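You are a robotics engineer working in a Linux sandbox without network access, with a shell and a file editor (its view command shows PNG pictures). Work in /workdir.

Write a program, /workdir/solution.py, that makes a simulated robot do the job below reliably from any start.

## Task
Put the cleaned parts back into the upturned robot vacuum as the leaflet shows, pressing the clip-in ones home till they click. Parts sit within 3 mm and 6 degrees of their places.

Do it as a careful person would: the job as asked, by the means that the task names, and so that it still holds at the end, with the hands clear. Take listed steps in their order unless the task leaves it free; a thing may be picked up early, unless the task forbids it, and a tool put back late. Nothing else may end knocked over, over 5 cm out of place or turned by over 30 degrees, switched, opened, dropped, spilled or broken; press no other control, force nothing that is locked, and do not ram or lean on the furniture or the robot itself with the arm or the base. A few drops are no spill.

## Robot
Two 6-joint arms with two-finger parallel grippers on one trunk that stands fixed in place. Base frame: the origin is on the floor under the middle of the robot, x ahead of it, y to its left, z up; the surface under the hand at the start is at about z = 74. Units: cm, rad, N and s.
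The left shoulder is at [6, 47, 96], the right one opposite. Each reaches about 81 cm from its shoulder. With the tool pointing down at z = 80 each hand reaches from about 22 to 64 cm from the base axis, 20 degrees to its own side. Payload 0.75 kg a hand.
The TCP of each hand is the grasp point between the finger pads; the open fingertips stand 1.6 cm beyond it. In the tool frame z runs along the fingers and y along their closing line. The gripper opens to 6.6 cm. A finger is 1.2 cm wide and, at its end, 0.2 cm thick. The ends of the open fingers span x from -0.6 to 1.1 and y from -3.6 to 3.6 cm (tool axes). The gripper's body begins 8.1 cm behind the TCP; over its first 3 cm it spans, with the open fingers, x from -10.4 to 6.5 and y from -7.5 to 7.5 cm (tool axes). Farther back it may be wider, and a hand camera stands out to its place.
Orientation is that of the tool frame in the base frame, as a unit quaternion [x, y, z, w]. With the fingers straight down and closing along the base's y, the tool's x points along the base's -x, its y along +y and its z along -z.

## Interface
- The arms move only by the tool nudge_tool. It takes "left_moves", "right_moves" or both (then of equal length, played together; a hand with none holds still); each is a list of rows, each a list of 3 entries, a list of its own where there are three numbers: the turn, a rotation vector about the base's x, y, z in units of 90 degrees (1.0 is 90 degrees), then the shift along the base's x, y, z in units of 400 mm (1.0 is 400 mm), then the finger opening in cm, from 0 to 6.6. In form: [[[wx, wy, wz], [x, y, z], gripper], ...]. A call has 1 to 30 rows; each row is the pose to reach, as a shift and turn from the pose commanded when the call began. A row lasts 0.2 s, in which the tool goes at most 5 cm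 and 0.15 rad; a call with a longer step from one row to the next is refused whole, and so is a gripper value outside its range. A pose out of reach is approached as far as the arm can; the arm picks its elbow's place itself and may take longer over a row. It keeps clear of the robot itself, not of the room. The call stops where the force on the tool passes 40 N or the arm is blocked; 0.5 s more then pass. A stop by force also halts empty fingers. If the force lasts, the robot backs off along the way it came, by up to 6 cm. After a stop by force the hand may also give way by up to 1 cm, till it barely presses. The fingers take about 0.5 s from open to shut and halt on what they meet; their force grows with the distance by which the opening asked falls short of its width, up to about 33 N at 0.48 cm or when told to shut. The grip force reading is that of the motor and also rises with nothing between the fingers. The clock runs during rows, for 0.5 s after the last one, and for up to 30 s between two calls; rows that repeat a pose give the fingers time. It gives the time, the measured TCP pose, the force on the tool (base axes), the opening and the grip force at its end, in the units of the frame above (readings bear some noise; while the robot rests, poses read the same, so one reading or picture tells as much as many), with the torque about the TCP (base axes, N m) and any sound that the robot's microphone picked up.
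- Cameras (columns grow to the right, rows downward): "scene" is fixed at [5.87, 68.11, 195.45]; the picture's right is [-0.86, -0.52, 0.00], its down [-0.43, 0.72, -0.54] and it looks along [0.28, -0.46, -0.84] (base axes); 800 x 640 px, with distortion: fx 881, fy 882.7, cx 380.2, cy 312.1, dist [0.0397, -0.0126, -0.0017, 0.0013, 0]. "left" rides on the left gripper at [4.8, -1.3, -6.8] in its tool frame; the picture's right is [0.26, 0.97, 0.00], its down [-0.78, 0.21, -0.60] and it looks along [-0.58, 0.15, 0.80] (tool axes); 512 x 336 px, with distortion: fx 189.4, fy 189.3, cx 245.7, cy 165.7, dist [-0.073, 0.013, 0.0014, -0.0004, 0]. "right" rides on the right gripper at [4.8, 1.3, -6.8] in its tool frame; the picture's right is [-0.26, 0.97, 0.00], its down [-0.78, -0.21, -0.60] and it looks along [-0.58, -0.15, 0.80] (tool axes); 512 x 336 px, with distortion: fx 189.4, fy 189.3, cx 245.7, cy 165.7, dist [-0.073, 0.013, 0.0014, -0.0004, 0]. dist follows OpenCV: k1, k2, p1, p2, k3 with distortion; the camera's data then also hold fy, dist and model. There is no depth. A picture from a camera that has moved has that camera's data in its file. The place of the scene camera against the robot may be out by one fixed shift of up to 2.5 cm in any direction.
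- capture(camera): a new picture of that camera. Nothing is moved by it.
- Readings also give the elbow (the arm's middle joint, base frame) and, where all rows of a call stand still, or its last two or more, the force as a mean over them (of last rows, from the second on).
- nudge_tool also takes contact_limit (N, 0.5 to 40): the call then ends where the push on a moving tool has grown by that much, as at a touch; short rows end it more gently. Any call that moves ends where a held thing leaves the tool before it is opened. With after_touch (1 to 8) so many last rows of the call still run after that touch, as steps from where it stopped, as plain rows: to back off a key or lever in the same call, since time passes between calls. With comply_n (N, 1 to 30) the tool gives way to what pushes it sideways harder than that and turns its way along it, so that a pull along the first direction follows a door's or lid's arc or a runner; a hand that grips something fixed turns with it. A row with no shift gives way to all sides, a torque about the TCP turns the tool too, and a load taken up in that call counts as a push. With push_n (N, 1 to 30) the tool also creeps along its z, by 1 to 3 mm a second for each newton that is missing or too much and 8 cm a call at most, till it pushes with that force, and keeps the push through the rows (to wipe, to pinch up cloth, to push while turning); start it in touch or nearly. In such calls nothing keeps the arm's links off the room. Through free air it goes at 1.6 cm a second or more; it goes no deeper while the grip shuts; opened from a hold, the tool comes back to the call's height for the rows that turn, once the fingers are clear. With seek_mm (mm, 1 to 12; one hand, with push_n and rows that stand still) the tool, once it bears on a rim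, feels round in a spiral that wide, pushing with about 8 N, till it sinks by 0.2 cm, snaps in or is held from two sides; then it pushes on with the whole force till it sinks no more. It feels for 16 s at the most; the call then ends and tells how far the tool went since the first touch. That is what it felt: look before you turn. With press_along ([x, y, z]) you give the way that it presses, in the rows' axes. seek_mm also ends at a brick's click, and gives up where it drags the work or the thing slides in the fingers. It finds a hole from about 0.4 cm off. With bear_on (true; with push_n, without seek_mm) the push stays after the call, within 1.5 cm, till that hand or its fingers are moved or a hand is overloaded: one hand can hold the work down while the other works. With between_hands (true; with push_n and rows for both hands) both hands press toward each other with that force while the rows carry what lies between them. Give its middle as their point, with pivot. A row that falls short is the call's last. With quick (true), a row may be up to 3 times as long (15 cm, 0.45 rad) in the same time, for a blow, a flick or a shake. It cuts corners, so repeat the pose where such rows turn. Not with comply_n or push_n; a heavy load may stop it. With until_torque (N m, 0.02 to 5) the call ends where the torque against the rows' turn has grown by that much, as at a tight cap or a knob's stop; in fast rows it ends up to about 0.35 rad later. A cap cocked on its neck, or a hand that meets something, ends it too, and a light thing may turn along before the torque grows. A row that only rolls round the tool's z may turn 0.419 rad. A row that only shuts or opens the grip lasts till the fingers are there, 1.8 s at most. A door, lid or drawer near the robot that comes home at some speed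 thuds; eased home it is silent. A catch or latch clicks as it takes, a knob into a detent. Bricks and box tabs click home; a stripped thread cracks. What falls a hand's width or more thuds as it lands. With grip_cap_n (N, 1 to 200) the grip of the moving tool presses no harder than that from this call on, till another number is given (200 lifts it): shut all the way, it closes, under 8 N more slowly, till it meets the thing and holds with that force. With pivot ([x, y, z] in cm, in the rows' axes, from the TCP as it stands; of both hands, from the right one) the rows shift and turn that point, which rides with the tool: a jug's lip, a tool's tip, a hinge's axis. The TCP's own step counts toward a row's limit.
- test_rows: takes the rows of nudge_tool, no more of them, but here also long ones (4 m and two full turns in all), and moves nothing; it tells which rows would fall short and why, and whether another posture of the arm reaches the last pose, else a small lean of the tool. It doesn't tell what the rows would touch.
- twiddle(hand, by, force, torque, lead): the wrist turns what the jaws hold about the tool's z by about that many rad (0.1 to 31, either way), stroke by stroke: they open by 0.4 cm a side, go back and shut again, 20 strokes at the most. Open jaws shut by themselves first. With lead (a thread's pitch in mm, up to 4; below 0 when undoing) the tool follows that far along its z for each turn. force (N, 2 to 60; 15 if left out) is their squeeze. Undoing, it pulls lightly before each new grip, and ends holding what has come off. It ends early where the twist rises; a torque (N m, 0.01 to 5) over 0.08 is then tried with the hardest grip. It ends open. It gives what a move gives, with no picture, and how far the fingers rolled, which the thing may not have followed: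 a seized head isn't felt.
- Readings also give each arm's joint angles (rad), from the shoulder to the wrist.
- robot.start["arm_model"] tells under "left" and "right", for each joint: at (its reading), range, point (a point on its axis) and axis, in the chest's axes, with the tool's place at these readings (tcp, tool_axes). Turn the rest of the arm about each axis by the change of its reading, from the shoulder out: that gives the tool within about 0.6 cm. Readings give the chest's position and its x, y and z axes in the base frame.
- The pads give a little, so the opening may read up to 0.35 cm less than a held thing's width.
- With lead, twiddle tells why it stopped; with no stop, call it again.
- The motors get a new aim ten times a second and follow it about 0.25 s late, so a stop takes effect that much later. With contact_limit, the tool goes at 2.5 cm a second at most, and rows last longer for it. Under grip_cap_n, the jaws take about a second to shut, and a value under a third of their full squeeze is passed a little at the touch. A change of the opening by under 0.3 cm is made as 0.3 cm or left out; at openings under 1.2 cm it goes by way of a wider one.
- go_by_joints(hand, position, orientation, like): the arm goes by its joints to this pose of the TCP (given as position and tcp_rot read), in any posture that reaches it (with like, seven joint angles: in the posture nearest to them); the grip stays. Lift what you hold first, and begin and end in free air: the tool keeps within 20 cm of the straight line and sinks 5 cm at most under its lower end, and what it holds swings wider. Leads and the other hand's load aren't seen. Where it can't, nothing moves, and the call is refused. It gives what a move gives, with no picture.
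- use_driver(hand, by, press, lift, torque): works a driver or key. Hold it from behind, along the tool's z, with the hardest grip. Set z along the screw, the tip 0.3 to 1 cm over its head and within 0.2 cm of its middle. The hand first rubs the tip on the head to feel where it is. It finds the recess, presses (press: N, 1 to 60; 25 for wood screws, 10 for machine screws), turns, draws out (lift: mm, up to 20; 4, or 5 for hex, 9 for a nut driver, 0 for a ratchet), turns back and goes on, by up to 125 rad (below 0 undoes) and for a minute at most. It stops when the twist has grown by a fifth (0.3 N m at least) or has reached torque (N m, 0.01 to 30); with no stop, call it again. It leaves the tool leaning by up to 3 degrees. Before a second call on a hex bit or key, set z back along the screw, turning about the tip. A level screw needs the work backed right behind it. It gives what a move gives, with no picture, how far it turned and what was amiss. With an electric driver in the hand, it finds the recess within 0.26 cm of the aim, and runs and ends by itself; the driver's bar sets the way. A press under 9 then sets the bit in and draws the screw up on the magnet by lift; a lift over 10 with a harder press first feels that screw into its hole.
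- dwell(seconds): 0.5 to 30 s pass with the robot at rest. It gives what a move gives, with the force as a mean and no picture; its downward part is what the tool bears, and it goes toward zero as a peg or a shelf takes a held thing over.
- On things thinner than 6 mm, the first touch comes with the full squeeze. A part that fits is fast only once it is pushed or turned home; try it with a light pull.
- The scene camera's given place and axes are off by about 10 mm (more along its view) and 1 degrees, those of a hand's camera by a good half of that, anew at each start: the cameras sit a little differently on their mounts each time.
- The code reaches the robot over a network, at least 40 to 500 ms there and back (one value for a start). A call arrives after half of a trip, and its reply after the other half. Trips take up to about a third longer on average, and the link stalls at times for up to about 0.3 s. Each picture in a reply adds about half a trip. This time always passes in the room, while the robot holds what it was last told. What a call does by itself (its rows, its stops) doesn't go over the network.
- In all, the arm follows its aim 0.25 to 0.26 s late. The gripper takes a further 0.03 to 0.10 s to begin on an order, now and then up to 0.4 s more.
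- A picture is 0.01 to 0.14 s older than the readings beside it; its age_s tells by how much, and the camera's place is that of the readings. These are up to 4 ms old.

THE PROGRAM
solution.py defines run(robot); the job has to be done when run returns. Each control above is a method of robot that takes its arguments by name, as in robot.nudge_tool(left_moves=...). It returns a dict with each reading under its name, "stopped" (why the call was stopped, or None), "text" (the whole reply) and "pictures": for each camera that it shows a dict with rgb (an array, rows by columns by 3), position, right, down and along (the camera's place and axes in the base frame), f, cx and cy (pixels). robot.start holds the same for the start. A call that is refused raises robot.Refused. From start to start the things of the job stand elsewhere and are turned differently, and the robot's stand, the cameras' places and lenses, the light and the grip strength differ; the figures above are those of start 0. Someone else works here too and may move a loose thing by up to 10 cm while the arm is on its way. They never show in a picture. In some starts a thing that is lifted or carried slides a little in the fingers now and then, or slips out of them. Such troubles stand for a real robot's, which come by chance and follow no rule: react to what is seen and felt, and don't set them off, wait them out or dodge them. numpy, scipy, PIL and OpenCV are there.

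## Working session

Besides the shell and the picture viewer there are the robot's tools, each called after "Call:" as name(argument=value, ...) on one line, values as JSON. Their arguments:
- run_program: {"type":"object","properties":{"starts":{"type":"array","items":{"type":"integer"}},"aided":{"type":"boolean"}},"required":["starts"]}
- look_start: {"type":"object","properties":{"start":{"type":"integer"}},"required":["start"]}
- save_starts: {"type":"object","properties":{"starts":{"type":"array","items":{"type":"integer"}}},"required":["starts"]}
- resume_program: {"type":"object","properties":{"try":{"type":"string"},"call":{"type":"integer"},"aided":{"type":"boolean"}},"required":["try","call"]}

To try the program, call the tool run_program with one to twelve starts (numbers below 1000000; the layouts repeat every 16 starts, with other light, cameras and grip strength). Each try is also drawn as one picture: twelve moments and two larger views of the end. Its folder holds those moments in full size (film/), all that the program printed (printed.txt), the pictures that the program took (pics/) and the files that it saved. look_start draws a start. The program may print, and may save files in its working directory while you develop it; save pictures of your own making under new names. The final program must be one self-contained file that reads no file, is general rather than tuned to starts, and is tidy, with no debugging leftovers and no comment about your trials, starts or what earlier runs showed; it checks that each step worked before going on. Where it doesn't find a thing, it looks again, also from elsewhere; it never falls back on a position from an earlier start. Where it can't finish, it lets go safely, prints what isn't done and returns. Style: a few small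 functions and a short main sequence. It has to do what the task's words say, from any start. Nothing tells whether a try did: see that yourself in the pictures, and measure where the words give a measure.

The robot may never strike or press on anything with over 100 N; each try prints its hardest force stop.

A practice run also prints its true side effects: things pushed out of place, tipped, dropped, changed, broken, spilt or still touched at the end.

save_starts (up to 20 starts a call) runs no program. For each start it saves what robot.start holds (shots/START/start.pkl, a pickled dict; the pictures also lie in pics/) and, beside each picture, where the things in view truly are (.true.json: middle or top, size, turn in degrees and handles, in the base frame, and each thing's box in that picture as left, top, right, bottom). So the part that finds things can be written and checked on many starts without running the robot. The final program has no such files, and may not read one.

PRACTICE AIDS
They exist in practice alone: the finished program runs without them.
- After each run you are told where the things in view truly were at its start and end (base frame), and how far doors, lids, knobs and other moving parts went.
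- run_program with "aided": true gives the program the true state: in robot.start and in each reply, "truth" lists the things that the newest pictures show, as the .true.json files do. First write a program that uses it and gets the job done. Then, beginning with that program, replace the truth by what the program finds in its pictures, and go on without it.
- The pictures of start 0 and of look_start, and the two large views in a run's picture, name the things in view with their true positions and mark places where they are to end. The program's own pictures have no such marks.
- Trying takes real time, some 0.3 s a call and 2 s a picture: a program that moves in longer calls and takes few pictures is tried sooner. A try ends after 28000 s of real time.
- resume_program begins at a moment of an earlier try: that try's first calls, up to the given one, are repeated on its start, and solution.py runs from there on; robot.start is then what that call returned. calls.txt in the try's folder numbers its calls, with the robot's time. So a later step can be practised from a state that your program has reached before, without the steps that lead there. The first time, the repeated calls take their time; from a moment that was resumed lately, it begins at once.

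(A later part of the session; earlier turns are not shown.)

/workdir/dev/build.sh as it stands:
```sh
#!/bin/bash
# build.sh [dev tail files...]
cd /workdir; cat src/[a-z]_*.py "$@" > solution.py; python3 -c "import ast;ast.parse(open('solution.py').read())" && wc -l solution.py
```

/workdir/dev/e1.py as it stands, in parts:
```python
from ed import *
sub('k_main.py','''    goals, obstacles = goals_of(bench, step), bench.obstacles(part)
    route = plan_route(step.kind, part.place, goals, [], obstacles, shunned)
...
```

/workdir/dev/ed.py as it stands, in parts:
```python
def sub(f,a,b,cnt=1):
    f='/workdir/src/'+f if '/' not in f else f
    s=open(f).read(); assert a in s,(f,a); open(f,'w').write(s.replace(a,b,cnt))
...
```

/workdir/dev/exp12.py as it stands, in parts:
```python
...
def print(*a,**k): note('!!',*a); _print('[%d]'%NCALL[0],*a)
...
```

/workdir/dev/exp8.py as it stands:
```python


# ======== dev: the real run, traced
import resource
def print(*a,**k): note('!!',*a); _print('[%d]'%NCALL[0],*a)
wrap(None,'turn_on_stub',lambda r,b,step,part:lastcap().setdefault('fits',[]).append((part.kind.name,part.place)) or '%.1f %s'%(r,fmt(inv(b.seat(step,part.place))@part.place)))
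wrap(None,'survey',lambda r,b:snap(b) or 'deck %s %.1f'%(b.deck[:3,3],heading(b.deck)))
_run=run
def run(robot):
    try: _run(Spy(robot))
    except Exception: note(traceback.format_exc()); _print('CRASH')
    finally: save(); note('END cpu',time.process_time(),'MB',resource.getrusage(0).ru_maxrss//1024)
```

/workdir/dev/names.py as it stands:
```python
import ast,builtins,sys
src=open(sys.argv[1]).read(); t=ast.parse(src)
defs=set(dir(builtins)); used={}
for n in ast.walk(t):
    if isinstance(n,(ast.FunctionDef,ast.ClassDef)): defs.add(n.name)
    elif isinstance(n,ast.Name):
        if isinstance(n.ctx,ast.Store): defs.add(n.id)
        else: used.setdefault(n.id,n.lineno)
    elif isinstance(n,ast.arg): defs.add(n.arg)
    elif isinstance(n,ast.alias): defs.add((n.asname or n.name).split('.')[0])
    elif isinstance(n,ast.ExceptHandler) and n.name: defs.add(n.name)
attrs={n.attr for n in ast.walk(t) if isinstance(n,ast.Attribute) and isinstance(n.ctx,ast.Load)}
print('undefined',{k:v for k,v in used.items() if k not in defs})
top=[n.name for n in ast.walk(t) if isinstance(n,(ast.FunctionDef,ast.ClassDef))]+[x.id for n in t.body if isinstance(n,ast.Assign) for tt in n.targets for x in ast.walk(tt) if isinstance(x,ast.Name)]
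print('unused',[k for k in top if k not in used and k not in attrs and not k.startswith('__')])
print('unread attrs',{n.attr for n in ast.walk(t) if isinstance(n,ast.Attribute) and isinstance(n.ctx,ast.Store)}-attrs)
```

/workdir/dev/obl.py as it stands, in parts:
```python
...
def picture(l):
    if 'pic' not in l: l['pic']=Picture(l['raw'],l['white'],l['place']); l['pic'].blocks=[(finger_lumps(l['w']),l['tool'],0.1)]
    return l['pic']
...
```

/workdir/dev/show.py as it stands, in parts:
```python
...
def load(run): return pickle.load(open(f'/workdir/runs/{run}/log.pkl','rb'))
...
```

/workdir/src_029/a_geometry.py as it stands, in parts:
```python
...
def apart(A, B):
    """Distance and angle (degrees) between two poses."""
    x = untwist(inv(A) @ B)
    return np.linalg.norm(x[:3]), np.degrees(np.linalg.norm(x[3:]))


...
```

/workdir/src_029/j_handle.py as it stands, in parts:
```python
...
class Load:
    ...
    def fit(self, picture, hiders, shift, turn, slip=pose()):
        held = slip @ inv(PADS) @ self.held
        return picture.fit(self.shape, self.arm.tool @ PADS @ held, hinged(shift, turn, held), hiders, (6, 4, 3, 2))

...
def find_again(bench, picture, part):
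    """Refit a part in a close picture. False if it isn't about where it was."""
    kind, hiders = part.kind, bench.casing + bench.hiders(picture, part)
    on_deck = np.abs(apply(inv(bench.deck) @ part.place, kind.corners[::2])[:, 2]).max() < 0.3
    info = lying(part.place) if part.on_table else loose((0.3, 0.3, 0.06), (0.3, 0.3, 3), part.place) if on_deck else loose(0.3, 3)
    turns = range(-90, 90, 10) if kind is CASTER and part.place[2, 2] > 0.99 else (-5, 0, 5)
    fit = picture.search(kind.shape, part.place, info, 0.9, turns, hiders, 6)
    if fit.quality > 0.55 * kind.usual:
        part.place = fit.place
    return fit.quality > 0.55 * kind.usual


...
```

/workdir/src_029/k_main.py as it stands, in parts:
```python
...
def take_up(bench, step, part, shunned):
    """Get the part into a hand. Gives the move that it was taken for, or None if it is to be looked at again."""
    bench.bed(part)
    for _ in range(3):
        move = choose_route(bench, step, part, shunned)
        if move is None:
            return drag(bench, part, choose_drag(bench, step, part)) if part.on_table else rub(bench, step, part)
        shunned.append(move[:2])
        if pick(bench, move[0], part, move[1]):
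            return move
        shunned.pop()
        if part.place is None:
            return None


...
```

```bash
cd /workdir; sed -n 78,96p runs/030_start144/trace.txt | cut -c1-200; echo; sed -n 50,64p runs/030_start147/trace.txt | cut -c1-200; echo; sed -n 3,16p runs/030_start150/trace.txt | cut -c1-200; echo; sed -n 140,196p runs/030_start142/trace.txt | cut -c1-200
```

```text
[357] lean n1 -3.5 tip [43.2 -1.59 82.82] F [ 5.1 5.5 23.6]
[358] lean n1 21.0 tip [43.2 -1.58 82.83] F [4.2 6. 6.5]
[359] press n19 HOME clicked True
[362] choose_route n0 dust cassette right w0.2 tilt 45/45 turn None from [ 73. -26.] to [ 36. -35.]
[371] approach n6 [-0.07 0.07 0.1 ] rot [ 0.4 -1. -0.6]
[380] lower n9 above 1.18 off [0.25 0.02] rot [ 0.5 -2. 0.4] F [-1.3 0.3 5.9]
[380] !! the fingers met something above the dust cassette
[383] choose_route n0 dust cassette right w0.2 tilt 45/45 turn None from [ 73. -26.] to [ 36. -35.]
[386] choose_route n0 dust cassette right w0.2 tilt 44/45 turn None from [ 74. -27.] to [ 36. -35.]
[393] approach n5 [-0.2 -0.05 0.11] rot [ 0.2 -0.5 0.3]
[400] lower n7 above 1.11 off [ 0.18 -0.13] rot [ 0.1 -1.6 -0.5] F [9.1 0.6 1.3]
[400] !! the fingers met something above the dust cassette
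[403] choose_route n0 dust cassette right w0.2 tilt -44/-45 turn None from [ 75. -28.] to [ 55. -43.]
[412] approach n7 [0.13 0.03 0.06] rot [ 0.2 -0.3 0.2]
[422] lower n10 above 0.21 off [0.11 0.17] rot [ 0.6 -1.1 0.6] F [-2.8 -0.3 3.2]
[425] check n0 q1.17 w0.20 held [0.15 -0.01 -0.11] [1.1 0.4 1.0]
[428] check n0 q1.25 w0.20 held [0.15 -0.01 -0.11] [1.1 0.4 1.0]
[434] approach n6 [-0.04 0.03 0.11] rot [ 0. -0.1 0.1]
[438] lower n4 above 0.35 off [ 0.11 -0.05] rot [ 0.3 -0.6 0. ] F [-4.5 0.9 3.5]

[285] STOP None [('right hand out of reach, approached as far as the arm can', "row 1 (row 1: the arm would meet the robot's body; short by 0.4 cm and 0.0 rad)")]
[286] STOP None [('right hand out of reach, approached as far as the arm can', "row 1 (row 1: the arm would meet the robot's body; short by 0.3 cm and 0.0 rad)")]
[287] STOP None [('right hand out of reach, approached as far as the arm can', "row 1 (row 1: the arm would meet the robot's body; short by 0.3 cm and 0.0 rad)")]
[288] STOP None [('right hand out of reach, approached as far as the arm can', "row 1 (row 1: the arm would meet the robot's body; short by 0.4 cm and 0.0 rad)")]
[289] STOP None [('right hand out of reach, approached as far as the arm can', "row 1 (row 1: the arm would meet the robot's body; short by 0.4 cm and 0.0 rad)")]
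[290] lower n11 above 0.52 off [-0.14 -0.1 ] rot [-0.7 0.7 -0.3] F [ 0.6 0.9 -4.6]
[290] !! the fingers met something above the red roller
[292] choose_route n0 red roller right w2.6 tilt -10/-10 turn 0 from [ 24. -37.] to [ 40. -13.]
[296] STOP None [('right hand out of reach, approached as far as the arm can', "row 2 (row 2: the arm would meet the robot's body; short by 0.7 cm and 0.035 rad)")]
[304] approach n9 [-0.03 -0.03 0.07] rot [-1.1 -0.1 0.1]
[310] STOP None [('right hand out of reach, approached as far as the arm can', "row 1 (row 1: the arm would meet the robot's body; short by 0.3 cm and 0.0 rad)")]
[311] STOP None [('right hand out of reach, approached as far as the arm can', "row 1 (row 1: the arm would meet the robot's body; short by 0.5 cm and 0.0 rad)")]
[312] STOP None [('right hand out of reach, approached as far as the arm can', "row 1 (row 1: the arm would meet the robot's body; short by 0.3 cm and 0.0 rad)")]
[316] lower n12 above -0.04 off [-0.14 -0.18] rot [-1.3 0.1 -0.2] F [-1.8 -2.5 1.7]
[319] check n0 q0.91 w2.56 held [0.11 0.01 -0.02] [-0.0 1.5 -0.9]

[107] approach n7 [-0.08 -0.01 0.06] rot [-0.4 0.2 0.4]
[110] STOP None [('left hand out of reach, approached as far as the arm can', "row 1 (row 1: the arm would meet the robot's body; short by 0.3 cm and 0.0 rad)")]
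[111] STOP None [('left hand out of reach, approached as far as the arm can', "row 1 (row 1: the arm would meet the robot's body; short by 0.4 cm and 0.0 rad)")]
[113] STOP None [('left hand out of reach, approached as far as the arm can', "row 1 (row 1: the arm would meet the robot's body; short by 0.3 cm and 0.0 rad)")]
[114] STOP None [('left hand out of reach, approached as far as the arm can', "row 1 (row 1: the arm would meet the robot's body; short by 0.4 cm and 0.0 rad)")]
[115] lower n8 above 0.80 off [-0.26 0.21] rot [0. 0.5 0.2] F [ 0.8 -1.6 -4. ]
[115] !! the fingers met something above the battery pack
[118] choose_route n0 battery pack left w3.8 tilt -10/-10 turn 0 from [24. 41.] to [32. 3.]
[124] STOP None [('left hand out of reach, approached as far as the arm can', "row 1 (row 1: the arm would meet the robot's body; short by 0.4 cm and 0.0 rad)")]
[125] STOP None [('left hand out of reach, approached as far as the arm can', "row 4 (row 4: the arm would meet the robot's body; short by 0.4 cm and 0.017 rad)")]
[132] approach n11 [0.02 0.03 0.08] rot [0.3 0.9 0.2]
[137] lower n5 above 0.03 off [-0.03 -0.01] rot [0.4 1.1 0.2] F [-2.2 1.7 2.4]
[140] check n0 q1.08 w3.74 held [-0.01 0.05 0.05] [1.5 0.4 0.0]
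[143] check n0 q1.05 w3.74 held [-0.01 0.05 0.05] [1.5 0.4 0.0]

[651] press n23 HOME clicked False
[654] choose_route n0 pleated filter right w5.2 tilt 30/30 turn 0 from [ 49. -51.] to [55. -6.]
[662] approach n6 [ 0. -0.02 0.11] rot [0.2 0.2 0.1]
[666] lower n4 above -0.05 off [-0.18 0.04] rot [-0.2 -0.2 -0.3] F [ 1.5 -0.3 2.7]
[669] check n0 q1.31 w5.08 held [-0.09 -0.0 -0.16] [-0.5 -0.3 -0.4]
[673] check n0 q1.22 w5.08 held [-0.09 -0.0 -0.16] [-0.5 -0.3 -0.4]
[673] find_deck_again n0 q0.59 a87 d [ 0.16 -0.45 0.03] | rel [0.15 0.67 4.2] [-3.2 -2.5 0.8]
[683] approach n10 [-0.01 0.02 -0.05] rot [-0.4 0.4 -0.8]
[685] lower n2 above -0.11 off [-0.05 -0.01] rot [-0.1 0.1 -0.8] F [-1.3 -1.2 2.5]
[686] check n0 q1.25 w5.08 held [-0.09 -0.0 -0.16] [-0.5 -0.3 -0.4]
[686] find_deck_again n0 q0.75 a77 d [ 0.03 0.05 -0.05] | rel [0.02 -0.05 1.97] [0.0 0.1 -0.4]
[699] approach n7 [0.1 0.02 0.12] rot [ 0.5 -0.1 -0.1]
[704] lower n5 above 0.49 off [0.13 0.04] rot [ 0.7 -0.4 -0.2] F [-2.7 -1.8 4.1]
[705] press n16 HOME clicked False
[708] choose_route n0 cassette lid right w5.6 tilt -25/-25 turn 0 from [ 65. -45.] to [55. -4.]
[717] approach n6 [-0.02 -0. 0.01] rot [ 0. 0.8 -0. ]
[721] lower n4 above -0.14 off [-0.05 -0.09] rot [-0. 0.6 -0. ] F [2.9 1.3 1.1]
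[724] check n0 q0.89 w5.48 held [-0.25 -0.0 -0.17] [-0.5 0.2 0.1]
[727] check n0 q0.77 w5.48 held [-0.25 -0.0 -0.17] [-0.5 0.2 0.1]
[727] find_deck_again n0 q0.69 a61 d [-0.07 0.01 0.1 ] | rel [0.42 0.22 2.97] [-3.7 -0.3 -0.3]
[733] approach n6 [ 0.03 -0.01 0.11] rot [ 0.1 -0.1 0.2]
[735] lower n2 above 0.05 off [ 0.01 -0.06] rot [-0.1 0.1 0.3] F [-3.8 -2.9 1.1]
[736] check n0 q0.68 w5.48 held [-0.25 -0.0 -0.17] [-0.5 0.2 0.1]
[736] find_deck_again n0 q0.69 a77 d [-0.09 0.01 -0.09] | rel [0.09 0.03 0.62] [-0.2 -0.2 0.6]
[738] check n0 q0.78 w5.48 held [-0.25 -0.0 -0.17] [-0.5 0.2 0.1]
[738] find_deck_again n0 q0.70 a55 d [ 0.04 -0.01 0.04] | rel [0.12 0.05 2.71] [-0.8 -0.7 0.7]
[746] approach n8 [-0.01 -0.01 -0.08] rot [ 0. 0.1 -0.4]
[761] lower n15 above 0.14 off [-0.07 -0.09] rot [ 0.2 0.1 -0.9] F [-6.2 -3.8 0.5]
[762] check n0 q0.60 w5.48 held [-0.25 -0.0 -0.17] [-0.5 0.2 0.1]
[762] find_deck_again n0 q0.69 a79 d [-0.02 0.02 -0.01] | rel [0.06 -0.08 0.61] [-0.1 0.1 -0.4]
[764] check n0 q0.76 w5.48 held [-0.25 -0.0 -0.17] [-0.5 0.2 0.1]
[764] find_deck_again n0 q0.70 a57 d [ 0.01 -0.05 0. ] | rel [0.07 -0.04 2.58] [-0.3 -0.2 -0.6]
[771] approach n7 [-0.06 -0.06 -0.05] rot [0. 0.4 0. ]
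[785] lower n14 above 0.13 off [0.09 0.03] rot [ 0.5 -0.1 -0.7] F [2. 1.2 2.7]
[786] check n0 q0.57 w5.48 held [-0.25 -0.0 -0.17] [-0.5 0.2 0.1]
[786] find_deck_again n0 q0.70 a75 d [-0.05 0.05 -0.01] | rel [-0.0 -0.01 0.58] [0.1 0.5 -0.2]
[788] check n0 q0.67 w5.48 held [-0.25 -0.0 -0.17] [-0.5 0.2 0.1]
[788] find_deck_again n0 q0.66 a76 d [ 0. -0. -0.01] | rel [0.32 -0.56 1.36] [-1.8 -1.0 -0.2]
[796] approach n8 [ 0. -0.03 0.07] rot [ 0.6 -0.6 -0.4]
[802] lower n6 above 0.24 off [-0.04 0.02] rot [ 1.3 -0.8 -0.5] F [5.9 3.5 2.5]
[803] check n0 q0.62 w5.48 held [-0.25 -0.0 -0.17] [-0.5 0.2 0.1]
[803] find_deck_again n0 q0.69 a68 d [-0.01 0.03 -0.03] | rel [-0.18 -0.12 0.73] [0.7 1.2 -0.5]
[804] !! the cassette lid does not go into its place
[807] check n0 q0.81 w5.48 held [-0.25 -0.0 -0.17] [-0.5 0.2 0.1]
[812] approach n5 [-0.23 -0.09 0.07] rot [-0.4 0.5 0.2]
[817] lower n5 above 0.30 off [ 0.26 -0. ] rot [-0.4 -0. -0.2] F [-7.9 -2.4 3.3]
[823] choose_route n0 cassette lid right w5.6 tilt 40/40 turn 0 from [ 65. -45.] to [55. -4.]
[834] approach n8 [-0.03 -0.04 -0.1 ] rot [-0.1 0.4 0.7]
[838] lower n4 above -0.14 off [-0.13 -0.15] rot [-0.1 0.3 0.3] F [-4.7 -1.9 2.5]
[841] check n0 q1.14 w5.48 held [0.03 -0.01 -0.19] [-0.0 0.4 0.1]
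[845] check n0 q0.81 w5.48 held [0.03 -0.01 -0.19] [-0.0 0.4 0.1]
[845] find_deck_again n0 q0.80 a218 d [ 0.09 -0.03 0.05] | rel [0.05 0.29 2.8] [-3.9 -0.7 -0.0]
[863] approach n18 [-0.05 0.01 0.13] rot [-0.2 0.2 0.1]
[865] lower n2 above 0.02 off [-0.01 0.01] rot [-0.2 0.4 -0.2] F [-6.7 -3.5 1.9]
[866] check n0 q0.85 w5.48 held [0.03 -0.01 -0.19] [-0.0 0.4 0.1]
[866] find_deck_again n0 q0.83 a140 d [ 0.03 -0.01 0. ] | rel [-0.05 -0.0 0.46] [-0.5 -0.2 -0.1]
[876] approach n6 [ 0.06 -0.03 0.08] rot [-0.2 0.5 0.1]
```

```bash
cd /workdir; sed -n 222,330p runs/030_start143/trace.txt | cut -c1-200; cat runs/029_start*/printed.txt | sort | uniq -c
```

```text
[787] lean n1 -3.5 tip [35.99 1.17 83.14] F [ 1.1 -2.6 9.2]
[788] lean n1 -3.5 tip [35.98 1.28 83.12] F [-2.1 3.8 10.4]
[789] lean n1 -3.5 tip [35.94 1.33 83.09] F [-3.1 3.2 14.5]
[790] HEARD snap F [ 1.7 -5.  17.9]
[790] lean n1 -3.5 tip [35.96 1.2 82.99] F [ 1.7 -5. 17.9]
[791] lean n1 14.0 tip [35.96 1.22 83.02] F [-1.5 1.9 4.2]
[792] press n17 HOME clicked True
[795] choose_route n0 wheel unit left w5.0 tilt -35/55 turn None from [47. 39.] to [41. -8.]
[804] approach n6 [0.12 0.01 0.15] rot [-0.2 0.7 -0.5]
[813] lower n9 above -0.04 off [ 0. -0.01] rot [ 0. 0.1 -0.2] F [0.7 1.1 1.9]
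[816] check n0 q1.04 w4.81 held [-0.02 0.01 0.01] [-0.5 0.2 0.1]
[817] !! a part is no longer in the fingers
[819] choose_route n0 wheel unit left w5.0 tilt 45/-45 turn None from [42. 36.] to [41. -8.]
[829] approach n7 [ 0.03 -0.05 0.07] rot [ 0. 0.2 -0.1]
[838] lower n9 above -0.01 off [ 0.01 -0.04] rot [0.2 0.1 0. ] F [-2.2 2.3 3. ]
[841] check n0 q1.07 w4.81 held [0.02 0.03 0.05] [0.0 0.5 -0.2]
[844] check n0 q0.75 w4.69 held [0.47 0.03 0.06] [0.0 -3.9 -0.2]
[850] approach n6 [-0.01 0.03 0.01] rot [0.2 0.5 0.1]
[856] lower n6 above 0.21 off [ 0.07 -0.13] rot [ 0.1 -0.2 0.1] F [-0.2 1.3 2.1]
[859] choose_route n0 wheel unit right w1.9 tilt 0/0 turn 0 from [41. -8.] to [ 47. -11.]
[870] approach n7 [-0.01 -0.07 -0.06] rot [ 0.5 -0.5 0.4]
[877] lower n7 above -0.05 off [0.06 0.03] rot [ 0.1 -0.2 0.5] F [-1.3 -2.6 1.2]
[880] check n0 q0.70 w1.73 held [0.08 0.01 -0.0] [0.2 -2.7 0.3]
[881] !! a part is no longer in the fingers
[883] take_stock n0 missing ['side brush']
[886] choose_route n0 wheel unit right w1.9 tilt 2/0 turn 0 from [42. -8.] to [ 47. -11.]
[896] approach n7 [ 0.01 -0.02 0.07] rot [ 0.4 -0.3 0.3]
[904] lower n8 above -0.08 off [ 0.01 -0.03] rot [ 0. -0. 0.3] F [-4. -4.4 0.2]
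[907] check n0 q0.60 w1.73 held [-0.21 0.02 0.06] [0.6 1.4 0.1]
[910] check n0 q0.76 w1.73 held [-0.01 0.01 -0.27] [0.6 -7.0 0.1]
[910] find_deck_again n0 q0.76 a126 d [-0.01 0.01 0.02] | rel [-0.32 -0.85 6.68] [-11.8 0.7 0.3]
[917] approach n7 [ 0.01 -0.03 -0.07] rot [0. 0.1 0.4]
[922] lower n5 above 2.13 off [-0.08 0.09] rot [-0.1 0.4 0.5] F [-6.7 -4.2 0.7]
[923] check n0 q0.42 w1.73 held [-0.01 0.01 -0.27] [0.6 -7.0 0.1]
[923] find_deck_again n0 q0.67 a108 d [ 0.01 -0.02 -0.05] | rel [-0.07 -0.08 2.53] [-0.3 -0.3 0.4]
[925] check n0 q0.68 w1.73 held [-0.65 0.01 -0.02] [0.6 6.8 0.0]
[925] find_deck_again n0 q0.71 a104 d [-0.02 -0. 0.02] | rel [0.32 0.29 3.68] [12.5 -1.8 0.5]
[933] approach n8 [ 0.03 -0.02 0.14] rot [ 0.3 -0.2 0. ]
[939] lower n6 above 1.74 off [0.14 0.02] rot [ 0.9 -0.9 -0.3] F [3.6 3.4 3.3]
[940] check n0 q0.48 w1.73 held [-0.65 0.01 -0.02] [0.6 6.8 0.0]
[940] find_deck_again n0 q0.72 a101 d [ 0.01 -0.02 0.01] | rel [-0.01 0.09 2.05] [0.8 1.0 -0.3]
[952] approach n7 [0.05 0.18 0.55] rot [ 0.6 -0.7 0.3]
[956] lower n4 above 1.93 off [0.05 0.19] rot [ 1.1 -1.2 0.4] F [-3.6 -0.1 9.6]
[957] lean n1 -3.5 tip [ 47.4 -10.99 84.65] F [-4.9 -2.4 12.2]
[958] lean n1 -3.5 tip [ 47.4 -10.99 84.64] F [-4.5 -2.6 16. ]
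[959] lean n1 -3.5 tip [ 47.42 -10.98 84.64] F [ 2.6 3.4 20.7]
[960] lean n1 -3.5 tip [ 47.42 -10.99 84.63] F [-1.8 0.1 21.8]
[961] lean n1 -3.5 tip [ 47.42 -10.99 84.62] F [-3.4 -1.8 24.6]
[962] lean n1 -3.5 tip [ 47.41 -10.99 84.6 ] F [ 1.9 3.2 31.9]
[963] lean n1 -3.5 tip [ 47.4 -10.99 84.6 ] F [-6.2 -3.3 29.7]
[964] lean n1 -3.5 tip [ 47.4 -11. 84.59] F [-6.9 -3.5 32.4]
[965] lean n1 -3.5 tip [ 47.42 -10.99 84.58] F [-4.5 -3.2 37.9]
[966] lean n1 31.5 tip [ 47.37 -10.97 84.64] F [-5.3 -2.8 9.2]
[967] press n24 NOT HOME clicked False
[969] find_deck_again n0 q0.58 a182 d [ 0.01 0.04 -0.01]
[969] lies_in_bay n2 False [0.17 -0.69 1.65] [-21.4 -1.6 -0.9]
[969] !! the wheel unit lies askew
[969] choose_route n0 wheel unit right w1.9 tilt 4/25 turn 0 from [ 46. -11.] to [ 47. -11.]
[978] approach n6 [ 0.06 -0. 0.12] rot [ 0.1 -0.3 0.3]
[985] lower n7 above 0.04 off [-0.02 -0.08] rot [-0.2 0.1 0.4] F [-6.4 -5.2 1.6]
[988] check n0 q0.55 w1.73 held [0.14 -0.03 -0.25] [1.1 0.2 0.5]
[990] check n0 q0.66 w1.73 held [-0.28 -0.03 0.02] [1.1 2.2 0.5]
[990] find_deck_again n0 q0.68 a196 d [-0.04 0.01 0. ] | rel [0.0 0.18 5.97] [2.5 0.8 0.7]
[1020] approach n30 [0.08 0.06 0.12] rot [ 0.2 0.1 -0.5]
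[1027] lower n7 above 1.58 off [ 0.15 -0.02] rot [ 0.4 -0.2 -0.4] F [1.8 1.7 5.6]
[1028] check n0 q0.53 w1.73 held [-0.28 -0.03 0.02] [1.1 2.2 0.5]
[1028] find_deck_again n0 q0.73 a122 d [ 0.03 0.01 -0.08] | rel [-0.03 0.13 1.95] [0.7 0.6 -0.5]
[1036] approach n3 [-0.44 0.43 1.23] rot [0.1 0.6 0.3]
[1039] lower n3 above 2.59 off [-0.38 0.5 ] rot [0.6 0.4 0.7] F [-3.5 0.7 10.2]
[1040] lean n1 -3.5 tip [ 47.02 -10.76 85.14] F [-9.2 -4.3 10.3]
[1041] lean n1 -3.5 tip [ 47.03 -10.75 85.12] F [-5.1 -0.8 15.7]
[1042] lean n1 -3.5 tip [ 47.05 -10.77 85.11] F [-1.1 1.4 18.6]
[1043] lean n1 -3.5 tip [ 47.06 -10.79 85.09] F [-2.4 1.6 22.4]
[1044] lean n1 -3.5 tip [ 47.08 -10.79 85.05] F [-4. -0.6 24.8]
[1045] lean n1 -3.5 tip [ 47.1 -10.82 85.03] F [-2.5 1.9 28.4]
[1046] lean n1 -3.5 tip [ 47.1 -10.83 85.03] F [-9.9 -3.6 27.7]
[1047] lean n1 -3.5 tip [ 47.11 -10.83 85.02] F [-10.1 -2.9 32. ]
[1048] lean n1 -3.5 tip [ 47.14 -10.85 85.01] F [-10.3 -4. 33.9]
[1049] lean n1 31.5 tip [ 47.12 -10.84 85.08] F [ 0.2 3.2 10.4]
[1050] press n19 NOT HOME clicked False
[1052] find_deck_again n0 q0.59 a182 d [ 0.01 -0.01 0.09]
[1052] lies_in_bay n2 False [0.12 -0.33 1.84] [-15.3 -2.2 -0.4]
[1052] !! the wheel unit lies askew
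[1052] choose_route n0 wheel unit right w1.9 tilt -10/-25 turn 0 from [ 47. -11.] to [ 47. -11.]
[1059] approach n5 [-0.11 -0.15 0.03] rot [-0.9 0.7 -0.2]
[1068] lower n9 above -0.11 off [-0.06 -0. ] rot [-0.6 0.5 0. ] F [-3.6 -2.3 0.7]
[1071] check n0 q0.82 w1.73 held [0.07 0.02 0.15] [1.1 1.2 -1.0]
[1073] check n0 q0.71 w1.73 held [0.05 0.02 0.04] [1.1 -3.1 -0.9]
[1073] find_deck_again n0 q0.77 a64 d [-0.01 -0.02 0. ] | rel [0.17 0.38 5.6] [4.4 -0.5 0.3]
[1080] approach n7 [ 0.01 -0. 0.1 ] rot [0.1 0.1 0.3]
[1086] lower n6 above 1.45 off [ 0.07 -0.08] rot [-0.9 0.5 -0.6] F [-6.1 -8.1 1. ]
[1087] check n0 q0.47 w1.73 held [0.05 0.02 0.04] [1.1 -3.1 -0.9]
[1087] find_deck_again n0 q0.80 a53 d [-0. 0.05 0.02] | rel [0.06 0.08 1.73] [-0.3 -0.9 -0.4]
[1098] approach n7 [0.04 0.05 0.48] rot [ 0.1 -0. 0.3]
[1102] lower n4 above 1.71 off [0.02 0.12] rot [ 0.4 -0.3 0.5] F [-0.6 1.3 8.2]
[1103] lean n1 -3.5 tip [ 47.37 -11.13 84.33] F [-3. -2.2 9.3]
[1104] lean n1 -3.5 tip [ 47.38 -11.2 84.29] F [-2. -2. 13.1]
[1105] lean n1 -3.5 tip [ 47.23 -11.34 83.73] F [-3.9 -1.1 11.2]
[1106] HEARD snap F [-1.1  1.9 12. ]
[1106] lean n1 -3.5 tip [ 47.16 -11.33 83.41] F [-1.1 1.9 12. ]
[1107] lean n1 14.0 tip [ 47.16 -11.31 83.42] F [-1.1 0.6 3.5]
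[1108] press n18 HOME clicked True
[1112] choose_route n0 wheel unit left w5.3 tilt 0/0 turn None from [53. 27.] to [45. 34.]
[1120] approach n6 [-0.04 0.02 0.1 ] rot [-0.1 -0. -0. ]
[1127] lower n7 above 0.02 off [-0.15 0.08] rot [-0.1 0.1 -0. ] F [ 1.6 -1.1 1. ]
[1130] check n0 q1.02 w5.27 held [-0.16 -0.0 -0.01] [0.1 -0.2 0.0]
[1132] check n0 q1.03 w5.27 held [-0.16 -0.0 -0.01] [0.1 -0.2 0.0]
[1138] approach n6 [-0.05 0.04 0.1 ] rot [-0.2 -0.1 -0.1]
[1143] lower n5 above 0.24 off [ 0.15 -0.03] rot [-0.2 -0.3 -0.1] F [ 4.7 -1.9 2.2]
      4 a part is no longer in the fingers
      1 the cassette lid does not go into its place
      1 the fingers met something above the battery pack
      1 the fingers met something above the red roller
      2 the side brush does not go into its place
      1 the side brush is not in its bay
```

```bash
cd /workdir; sed -n 330,420p runs/030_start143/trace.txt | grep -v " lean " | cut -c1-170; ls runs/030_start143 runs/030_start143/film | head -40
```

```text
[1143] lower n5 above 0.24 off [ 0.15 -0.03] rot [-0.2 -0.3 -0.1] F [ 4.7 -1.9 2.2]
[1148] choose_route n0 wheel unit left w5.0 tilt -35/55 turn None from [45. 34.] to [47. 43.]
[1158] approach n7 [-0.01 0.01 -0.04] rot [-0.4 -0.2 -0.2]
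[1166] lower n8 above -0.02 off [ 0.04 -0.02] rot [-0.1 -0.2 -0. ] F [-2.3 3. 1.7]
[1169] check n0 q0.85 w4.78 held [-0.05 0.01 0.05] [-0.2 -0.1 -0.1]
[1172] check n0 q0.92 w4.78 held [-0.05 0.01 0.05] [-0.2 -0.1 -0.1]
[1178] approach n6 [-0.05 0.02 -0.01] rot [0.3 0. 0.2]
[1183] lower n5 above 0.23 off [0.05 0.04] rot [0.6 0. 0.1] F [-3.3 1.8 3.6]
[1189] choose_route n0 wheel unit left w1.9 tilt -5/-5 turn 180 from [47. 43.] to [50. 11.]
[1197] approach n6 [-0.03 0.03 0.09] rot [-0.1 -0.4 0.6]
[1205] lower n8 above -0.04 off [ 0.01 -0.03] rot [-0. -0.4 0.5] F [ 1.1 -1.5 1.3]
[1208] check n0 q1.05 w1.73 held [-0.05 0.02 -0.04] [0.2 0.4 0.4]
[1211] check n0 q0.81 w1.73 held [-0.05 0.02 -0.04] [0.2 0.4 0.4]
[1211] find_deck_again n0 q0.71 a71 d [-0. -0.05 0.01] | rel [-0.26 0.3 4.85] [0.2 1.0 0.2]
[1217] approach n6 [-0.01 -0.03 0.13] rot [0.2 0.3 0.1]
[1227] lower n10 above 0.59 off [ 0.03 -0.02] rot [-0. -0.1 -0.1] F [-1. 0.9 8.2]
[1228] check n0 q0.75 w1.73 held [-0.05 0.02 -0.04] [0.2 0.4 0.4]
[1228] find_deck_again n0 q0.78 a58 d [ 0.03 -0.04 -0.05] | rel [-0.02 0.03 0.95] [-0.1 -0.0 0.0]
[1259] approach n26 [0.09 0.03 0.21] rot [-0.4 0.6 -1.4]
[1262] lower n3 above 1.59 off [0.09 0. ] rot [-0.6 0.3 -1.1] F [ 3.2 -2.2 8.6]
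[1269] HEARD snap F [ 1.7 -2.  20.7]
[1271] press n40 HOME clicked True
[1274] choose_route n0 side brush left w2.2 tilt -21/-20 turn 180 from [58. 34.] to [37. -8.]
[1282] approach n6 [ 0.01 -0.07 0.08] rot [-0. 0.8 0.1]
[1290] lower n8 above -0.02 off [ 0.06 -0.1 ] rot [ 0. 0.6 -0.2] F [-4.3 1. 2.2]
[1293] check n0 q1.02 w2.07 held [0.01 0.02 -0.14] [0.2 -0.1 0.5]
[1296] check n0 q0.93 w2.07 held [-0.03 0.02 -0.23] [0.2 2.6 0.5]
[1296] find_deck_again n0 q0.77 a37 d [-0.25 -0.15 -0. ] | rel [0.21 0.27 3.87] [-1.6 1.6 -1.5]
[1301] approach n5 [0.05 0.05 0.15] rot [0.6 0.1 0.1]
[1303] lower n2 above -0.07 off [-0. 0.04] rot [0.9 0.2 0.1] F [ 3.8 -5.8 0.7]
[1304] check n0 q0.95 w2.07 held [-0.03 0.02 -0.23] [0.2 2.6 0.5]
[1304] find_deck_again n0 q0.88 a33 d [-0.01 -0.02 0. ] | rel [-0.07 -0.03 0.61] [-0.4 0.7 -0.2]
[1309] find_deck_again n0 q0.72 a121 d [-0.02 -0.07 0.02]
[1309] turn_on_stub n2 1.8 [0.02 -0.15 0.14] [-0.1 0.6 -1.8]
[1319] approach n6 [ 0.04 -0.01 0.09] rot [-0.5 0.3 0. ]
[1323] lower n4 above 0.96 off [0.08 0.05] rot [-0.2 0.1 0. ] F [1.1 2. 2.2]
[1331] HEARD snap F [ 3.3  3.  25.7]
[1333] press n24 HOME clicked True
[1337] choose_route n0 side brush left w2.2 tilt 1/0 turn 0 from [58. 53.] to [39. 10.]
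[1345] approach n5 [-0.07 -0.02 0.14] rot [-0.1 0.8 0.1]
[1351] lower n6 above 0.00 off [ 0. -0.01] rot [-0. 0.3 0.1] F [ 0.8 -0.1 2.2]
[1354] check n0 q1.15 w2.05 held [0.02 0.02 0.01] [-0.1 -1.4 0.2]
[1357] check n0 q1.09 w2.05 held [0.02 0.02 0.01] [-0.1 -1.4 0.2]
[1357] find_deck_again n0 q0.78 a173 d [-0.05 -0.12 0.02] | rel [-0.54 0.39 4.25] [0.8 2.3 0.1]
[1372] approach n15 [ 0.03 -0.03 0.07] rot [ 0.2 -0.3 -0.1]
[1377] lower n5 above -0.06 off [ 0.11 -0.12] rot [-0.5 -0.9 0.1] F [ 4.2 -3.9 2.8]
[1378] check n0 q1.10 w2.05 held [0.02 0.02 0.01] [-0.1 -1.4 0.2]
[1378] find_deck_again n0 q0.65 a146 d [ 0.04 -0.09 0.02] | rel [0.12 0.17 0.38] [1.1 -0.4 0.4]
[1383] find_deck_again n0 q0.77 a192 d [-0.02 0.14 -0.02]
[1383] turn_on_stub n2 0.1 [0.11 0.18 0.06] [0.0 -0.2 -0.1]
[1390] approach n6 [-0.02 0.02 0.1 ] rot [-0.2 0.3 0.3]
[1393] lower n3 above 0.93 off [-0.02 0.09] rot [0.4 0.4 0.4] F [-2.5 4.6 2.9]
[1399] HEARD snap F [ 1.4 -0.2 22.2]
[1401] press n18 HOME clicked True
[1403] END cpu 42.138649857 MB 284
runs/030_start143:
calls.txt
film
film.png
log.pkl
pics
printed.txt
solution.py
trace.txt

runs/030_start143/film:
00_0s.png
01_56s.png
02_126s.png
03_203s.png
04_321s.png
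05_496s.png
06_755s.png
07_932s.png
08_1147s.png
09_1411s.png
10_1831s.png
11_2141s.png
```

```bash
cd /workdir/dev; python3 - <<'E'
from ed import *
sub('j_handle.py','''    """Refit a part in a close picture. False if it isn't about where it was."""''','''    """Refit a part in a close picture. False if it isn't about where it was; just there, a faint outline will do."""''')
sub('j_handle.py','''    if fit.quality > 0.55 * kind.usual:
        part.place = fit.place
    return fit.quality > 0.55 * kind.usual
''','''    found = fit.quality > (0.33 if apart(fit.place, part.place)[0] < 0.4 else 0.55) * kind.usual
    if found:
        part.place = fit.place
    return found
''')
sub('k_main.py','''        shunned.pop()
        if part.place is None:
            return None
''','''        if part.place is not None or part.kind not in bench.handled:    # else the next look is to be from another side
            shunned.pop()
        if part.place is None:
            return None
''')
E
grep -n "def apart" -A5 ../src/a_geometry.py; python3 - <<'E'
import pickle
O=pickle.load(open('/tmp/margins.pkl','rb'))
for o in sorted(O,key=lambda o:o[3])[:40]: print(o[0],o[1],o[2],'q%.2f d%.2f t%.1f off%.2f'%o[3:])
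E
```

```text
61:def apart(A, B):
62-    """Distance and angle (degrees) between two poses."""
63-    x = untwist(inv(A) @ B)
64-    return np.linalg.norm(x[:3]), np.degrees(np.linalg.norm(x[3:]))
65-
66-
green roller 030_start148 244 q0.08 d1.56 t5.4 off0.22
roller guard 030_start147 356 q0.15 d1.94 t0.8 off0.40
roller guard 030_start150 354 q0.31 d2.01 t1.4 off0.25
battery cover 030_start149 175 q0.44 d1.68 t0.5 off0.40
wheel unit (deck) 030_start149 912 q0.44 d0.06 t0.4 off0.42
wheel unit (deck) 030_start149 880 q0.45 d0.10 t0.4 off0.39
wheel unit (deck) 030_start149 888 q0.46 d0.05 t0.4 off0.40
wheel unit (deck) 030_start148 892 q0.46 d0.09 t0.3 off0.37
wheel unit (deck) 030_start149 904 q0.47 d0.07 t0.3 off0.38
wheel unit (deck) 030_start148 912 q0.49 d0.16 t0.7 off0.31
wheel unit (deck) 030_start148 872 q0.49 d0.08 t0.1 off0.33
wheel unit (deck) 030_start148 902 q0.50 d0.07 t0.1 off0.31
wheel unit (deck) 030_start148 882 q0.52 d0.07 t0.3 off0.29
wheel unit (deck) 030_start148 862 q0.53 d0.21 t0.3 off0.35
wheel unit (deck) 030_start149 896 q0.54 d0.06 t0.2 off0.40
wheel unit (deck) 030_start144 798 q0.58 d0.07 t0.3 off0.40
wheel unit 030_start141 836 q0.60 d0.08 t0.3 off0.08
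wheel unit (deck) 030_start143 889 q0.65 d0.26 t0.4 off0.31
wheel unit (deck) 030_start147 846 q0.66 d0.28 t0.9 off0.47
wheel unit (deck) 030_start141 874 q0.68 d0.12 t0.7 off0.53
wheel unit (deck) 030_start147 1006 q0.70 d0.19 t0.3 off0.48
wheel unit 030_start147 969 q0.72 d0.10 t0.8 off0.23
wheel unit 030_start144 757 q0.72 d0.11 t2.3 off0.27
swivel caster 030_start151 734 q0.75 d0.34 t3.1 off0.14
cassette lid 030_start148 692 q0.76 d0.18 t0.9 off0.00
wheel unit (deck) 030_start153 860 q0.76 d0.11 t0.2 off0.52
swivel caster 030_start143 723 q0.76 d0.16 t0.3 off0.15
wheel unit (deck) 030_start142 992 q0.78 d0.11 t0.5 off0.51
wheel unit 030_start151 912 q0.79 d0.10 t0.6 off0.17
wheel unit (deck) 030_start151 847 q0.84 d0.12 t0.6 off0.48
wheel unit (deck) 030_start145 792 q0.85 d0.17 t0.8 off0.55
swivel caster 030_start144 698 q0.87 d0.08 t1.6 off0.11
wheel unit (deck) 030_start143 972 q0.87 d0.42 t7.3 off0.44
swivel caster 030_start145 685 q0.87 d0.19 t0.9 off0.11
wheel unit 030_start151 808 q0.88 d0.16 t1.2 off0.48
wheel unit (deck) 030_start143 863 q0.88 d0.10 t0.5 off0.47
wheel unit 030_start146 994 q0.89 d0.07 t0.4 off0.21
wheel unit 030_start147 764 q0.89 d0.10 t1.4 off0.28
wheel unit 030_start147 945 q0.90 d0.04 t0.6 off0.25
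cassette lid 030_start142 711 q0.90 d0.26 t0.1 off0.00
```

```bash
cd /workdir; cp -r src src_031; dev/build.sh dev/hooks.py dev/trace.py dev/exp8.py; python3 dev/names.py solution.py; wc solution.py
```

```text
2030 solution.py
undefined {}
unused []
unread attrs {'n'}
  2030  13830 105474 solution.py
```

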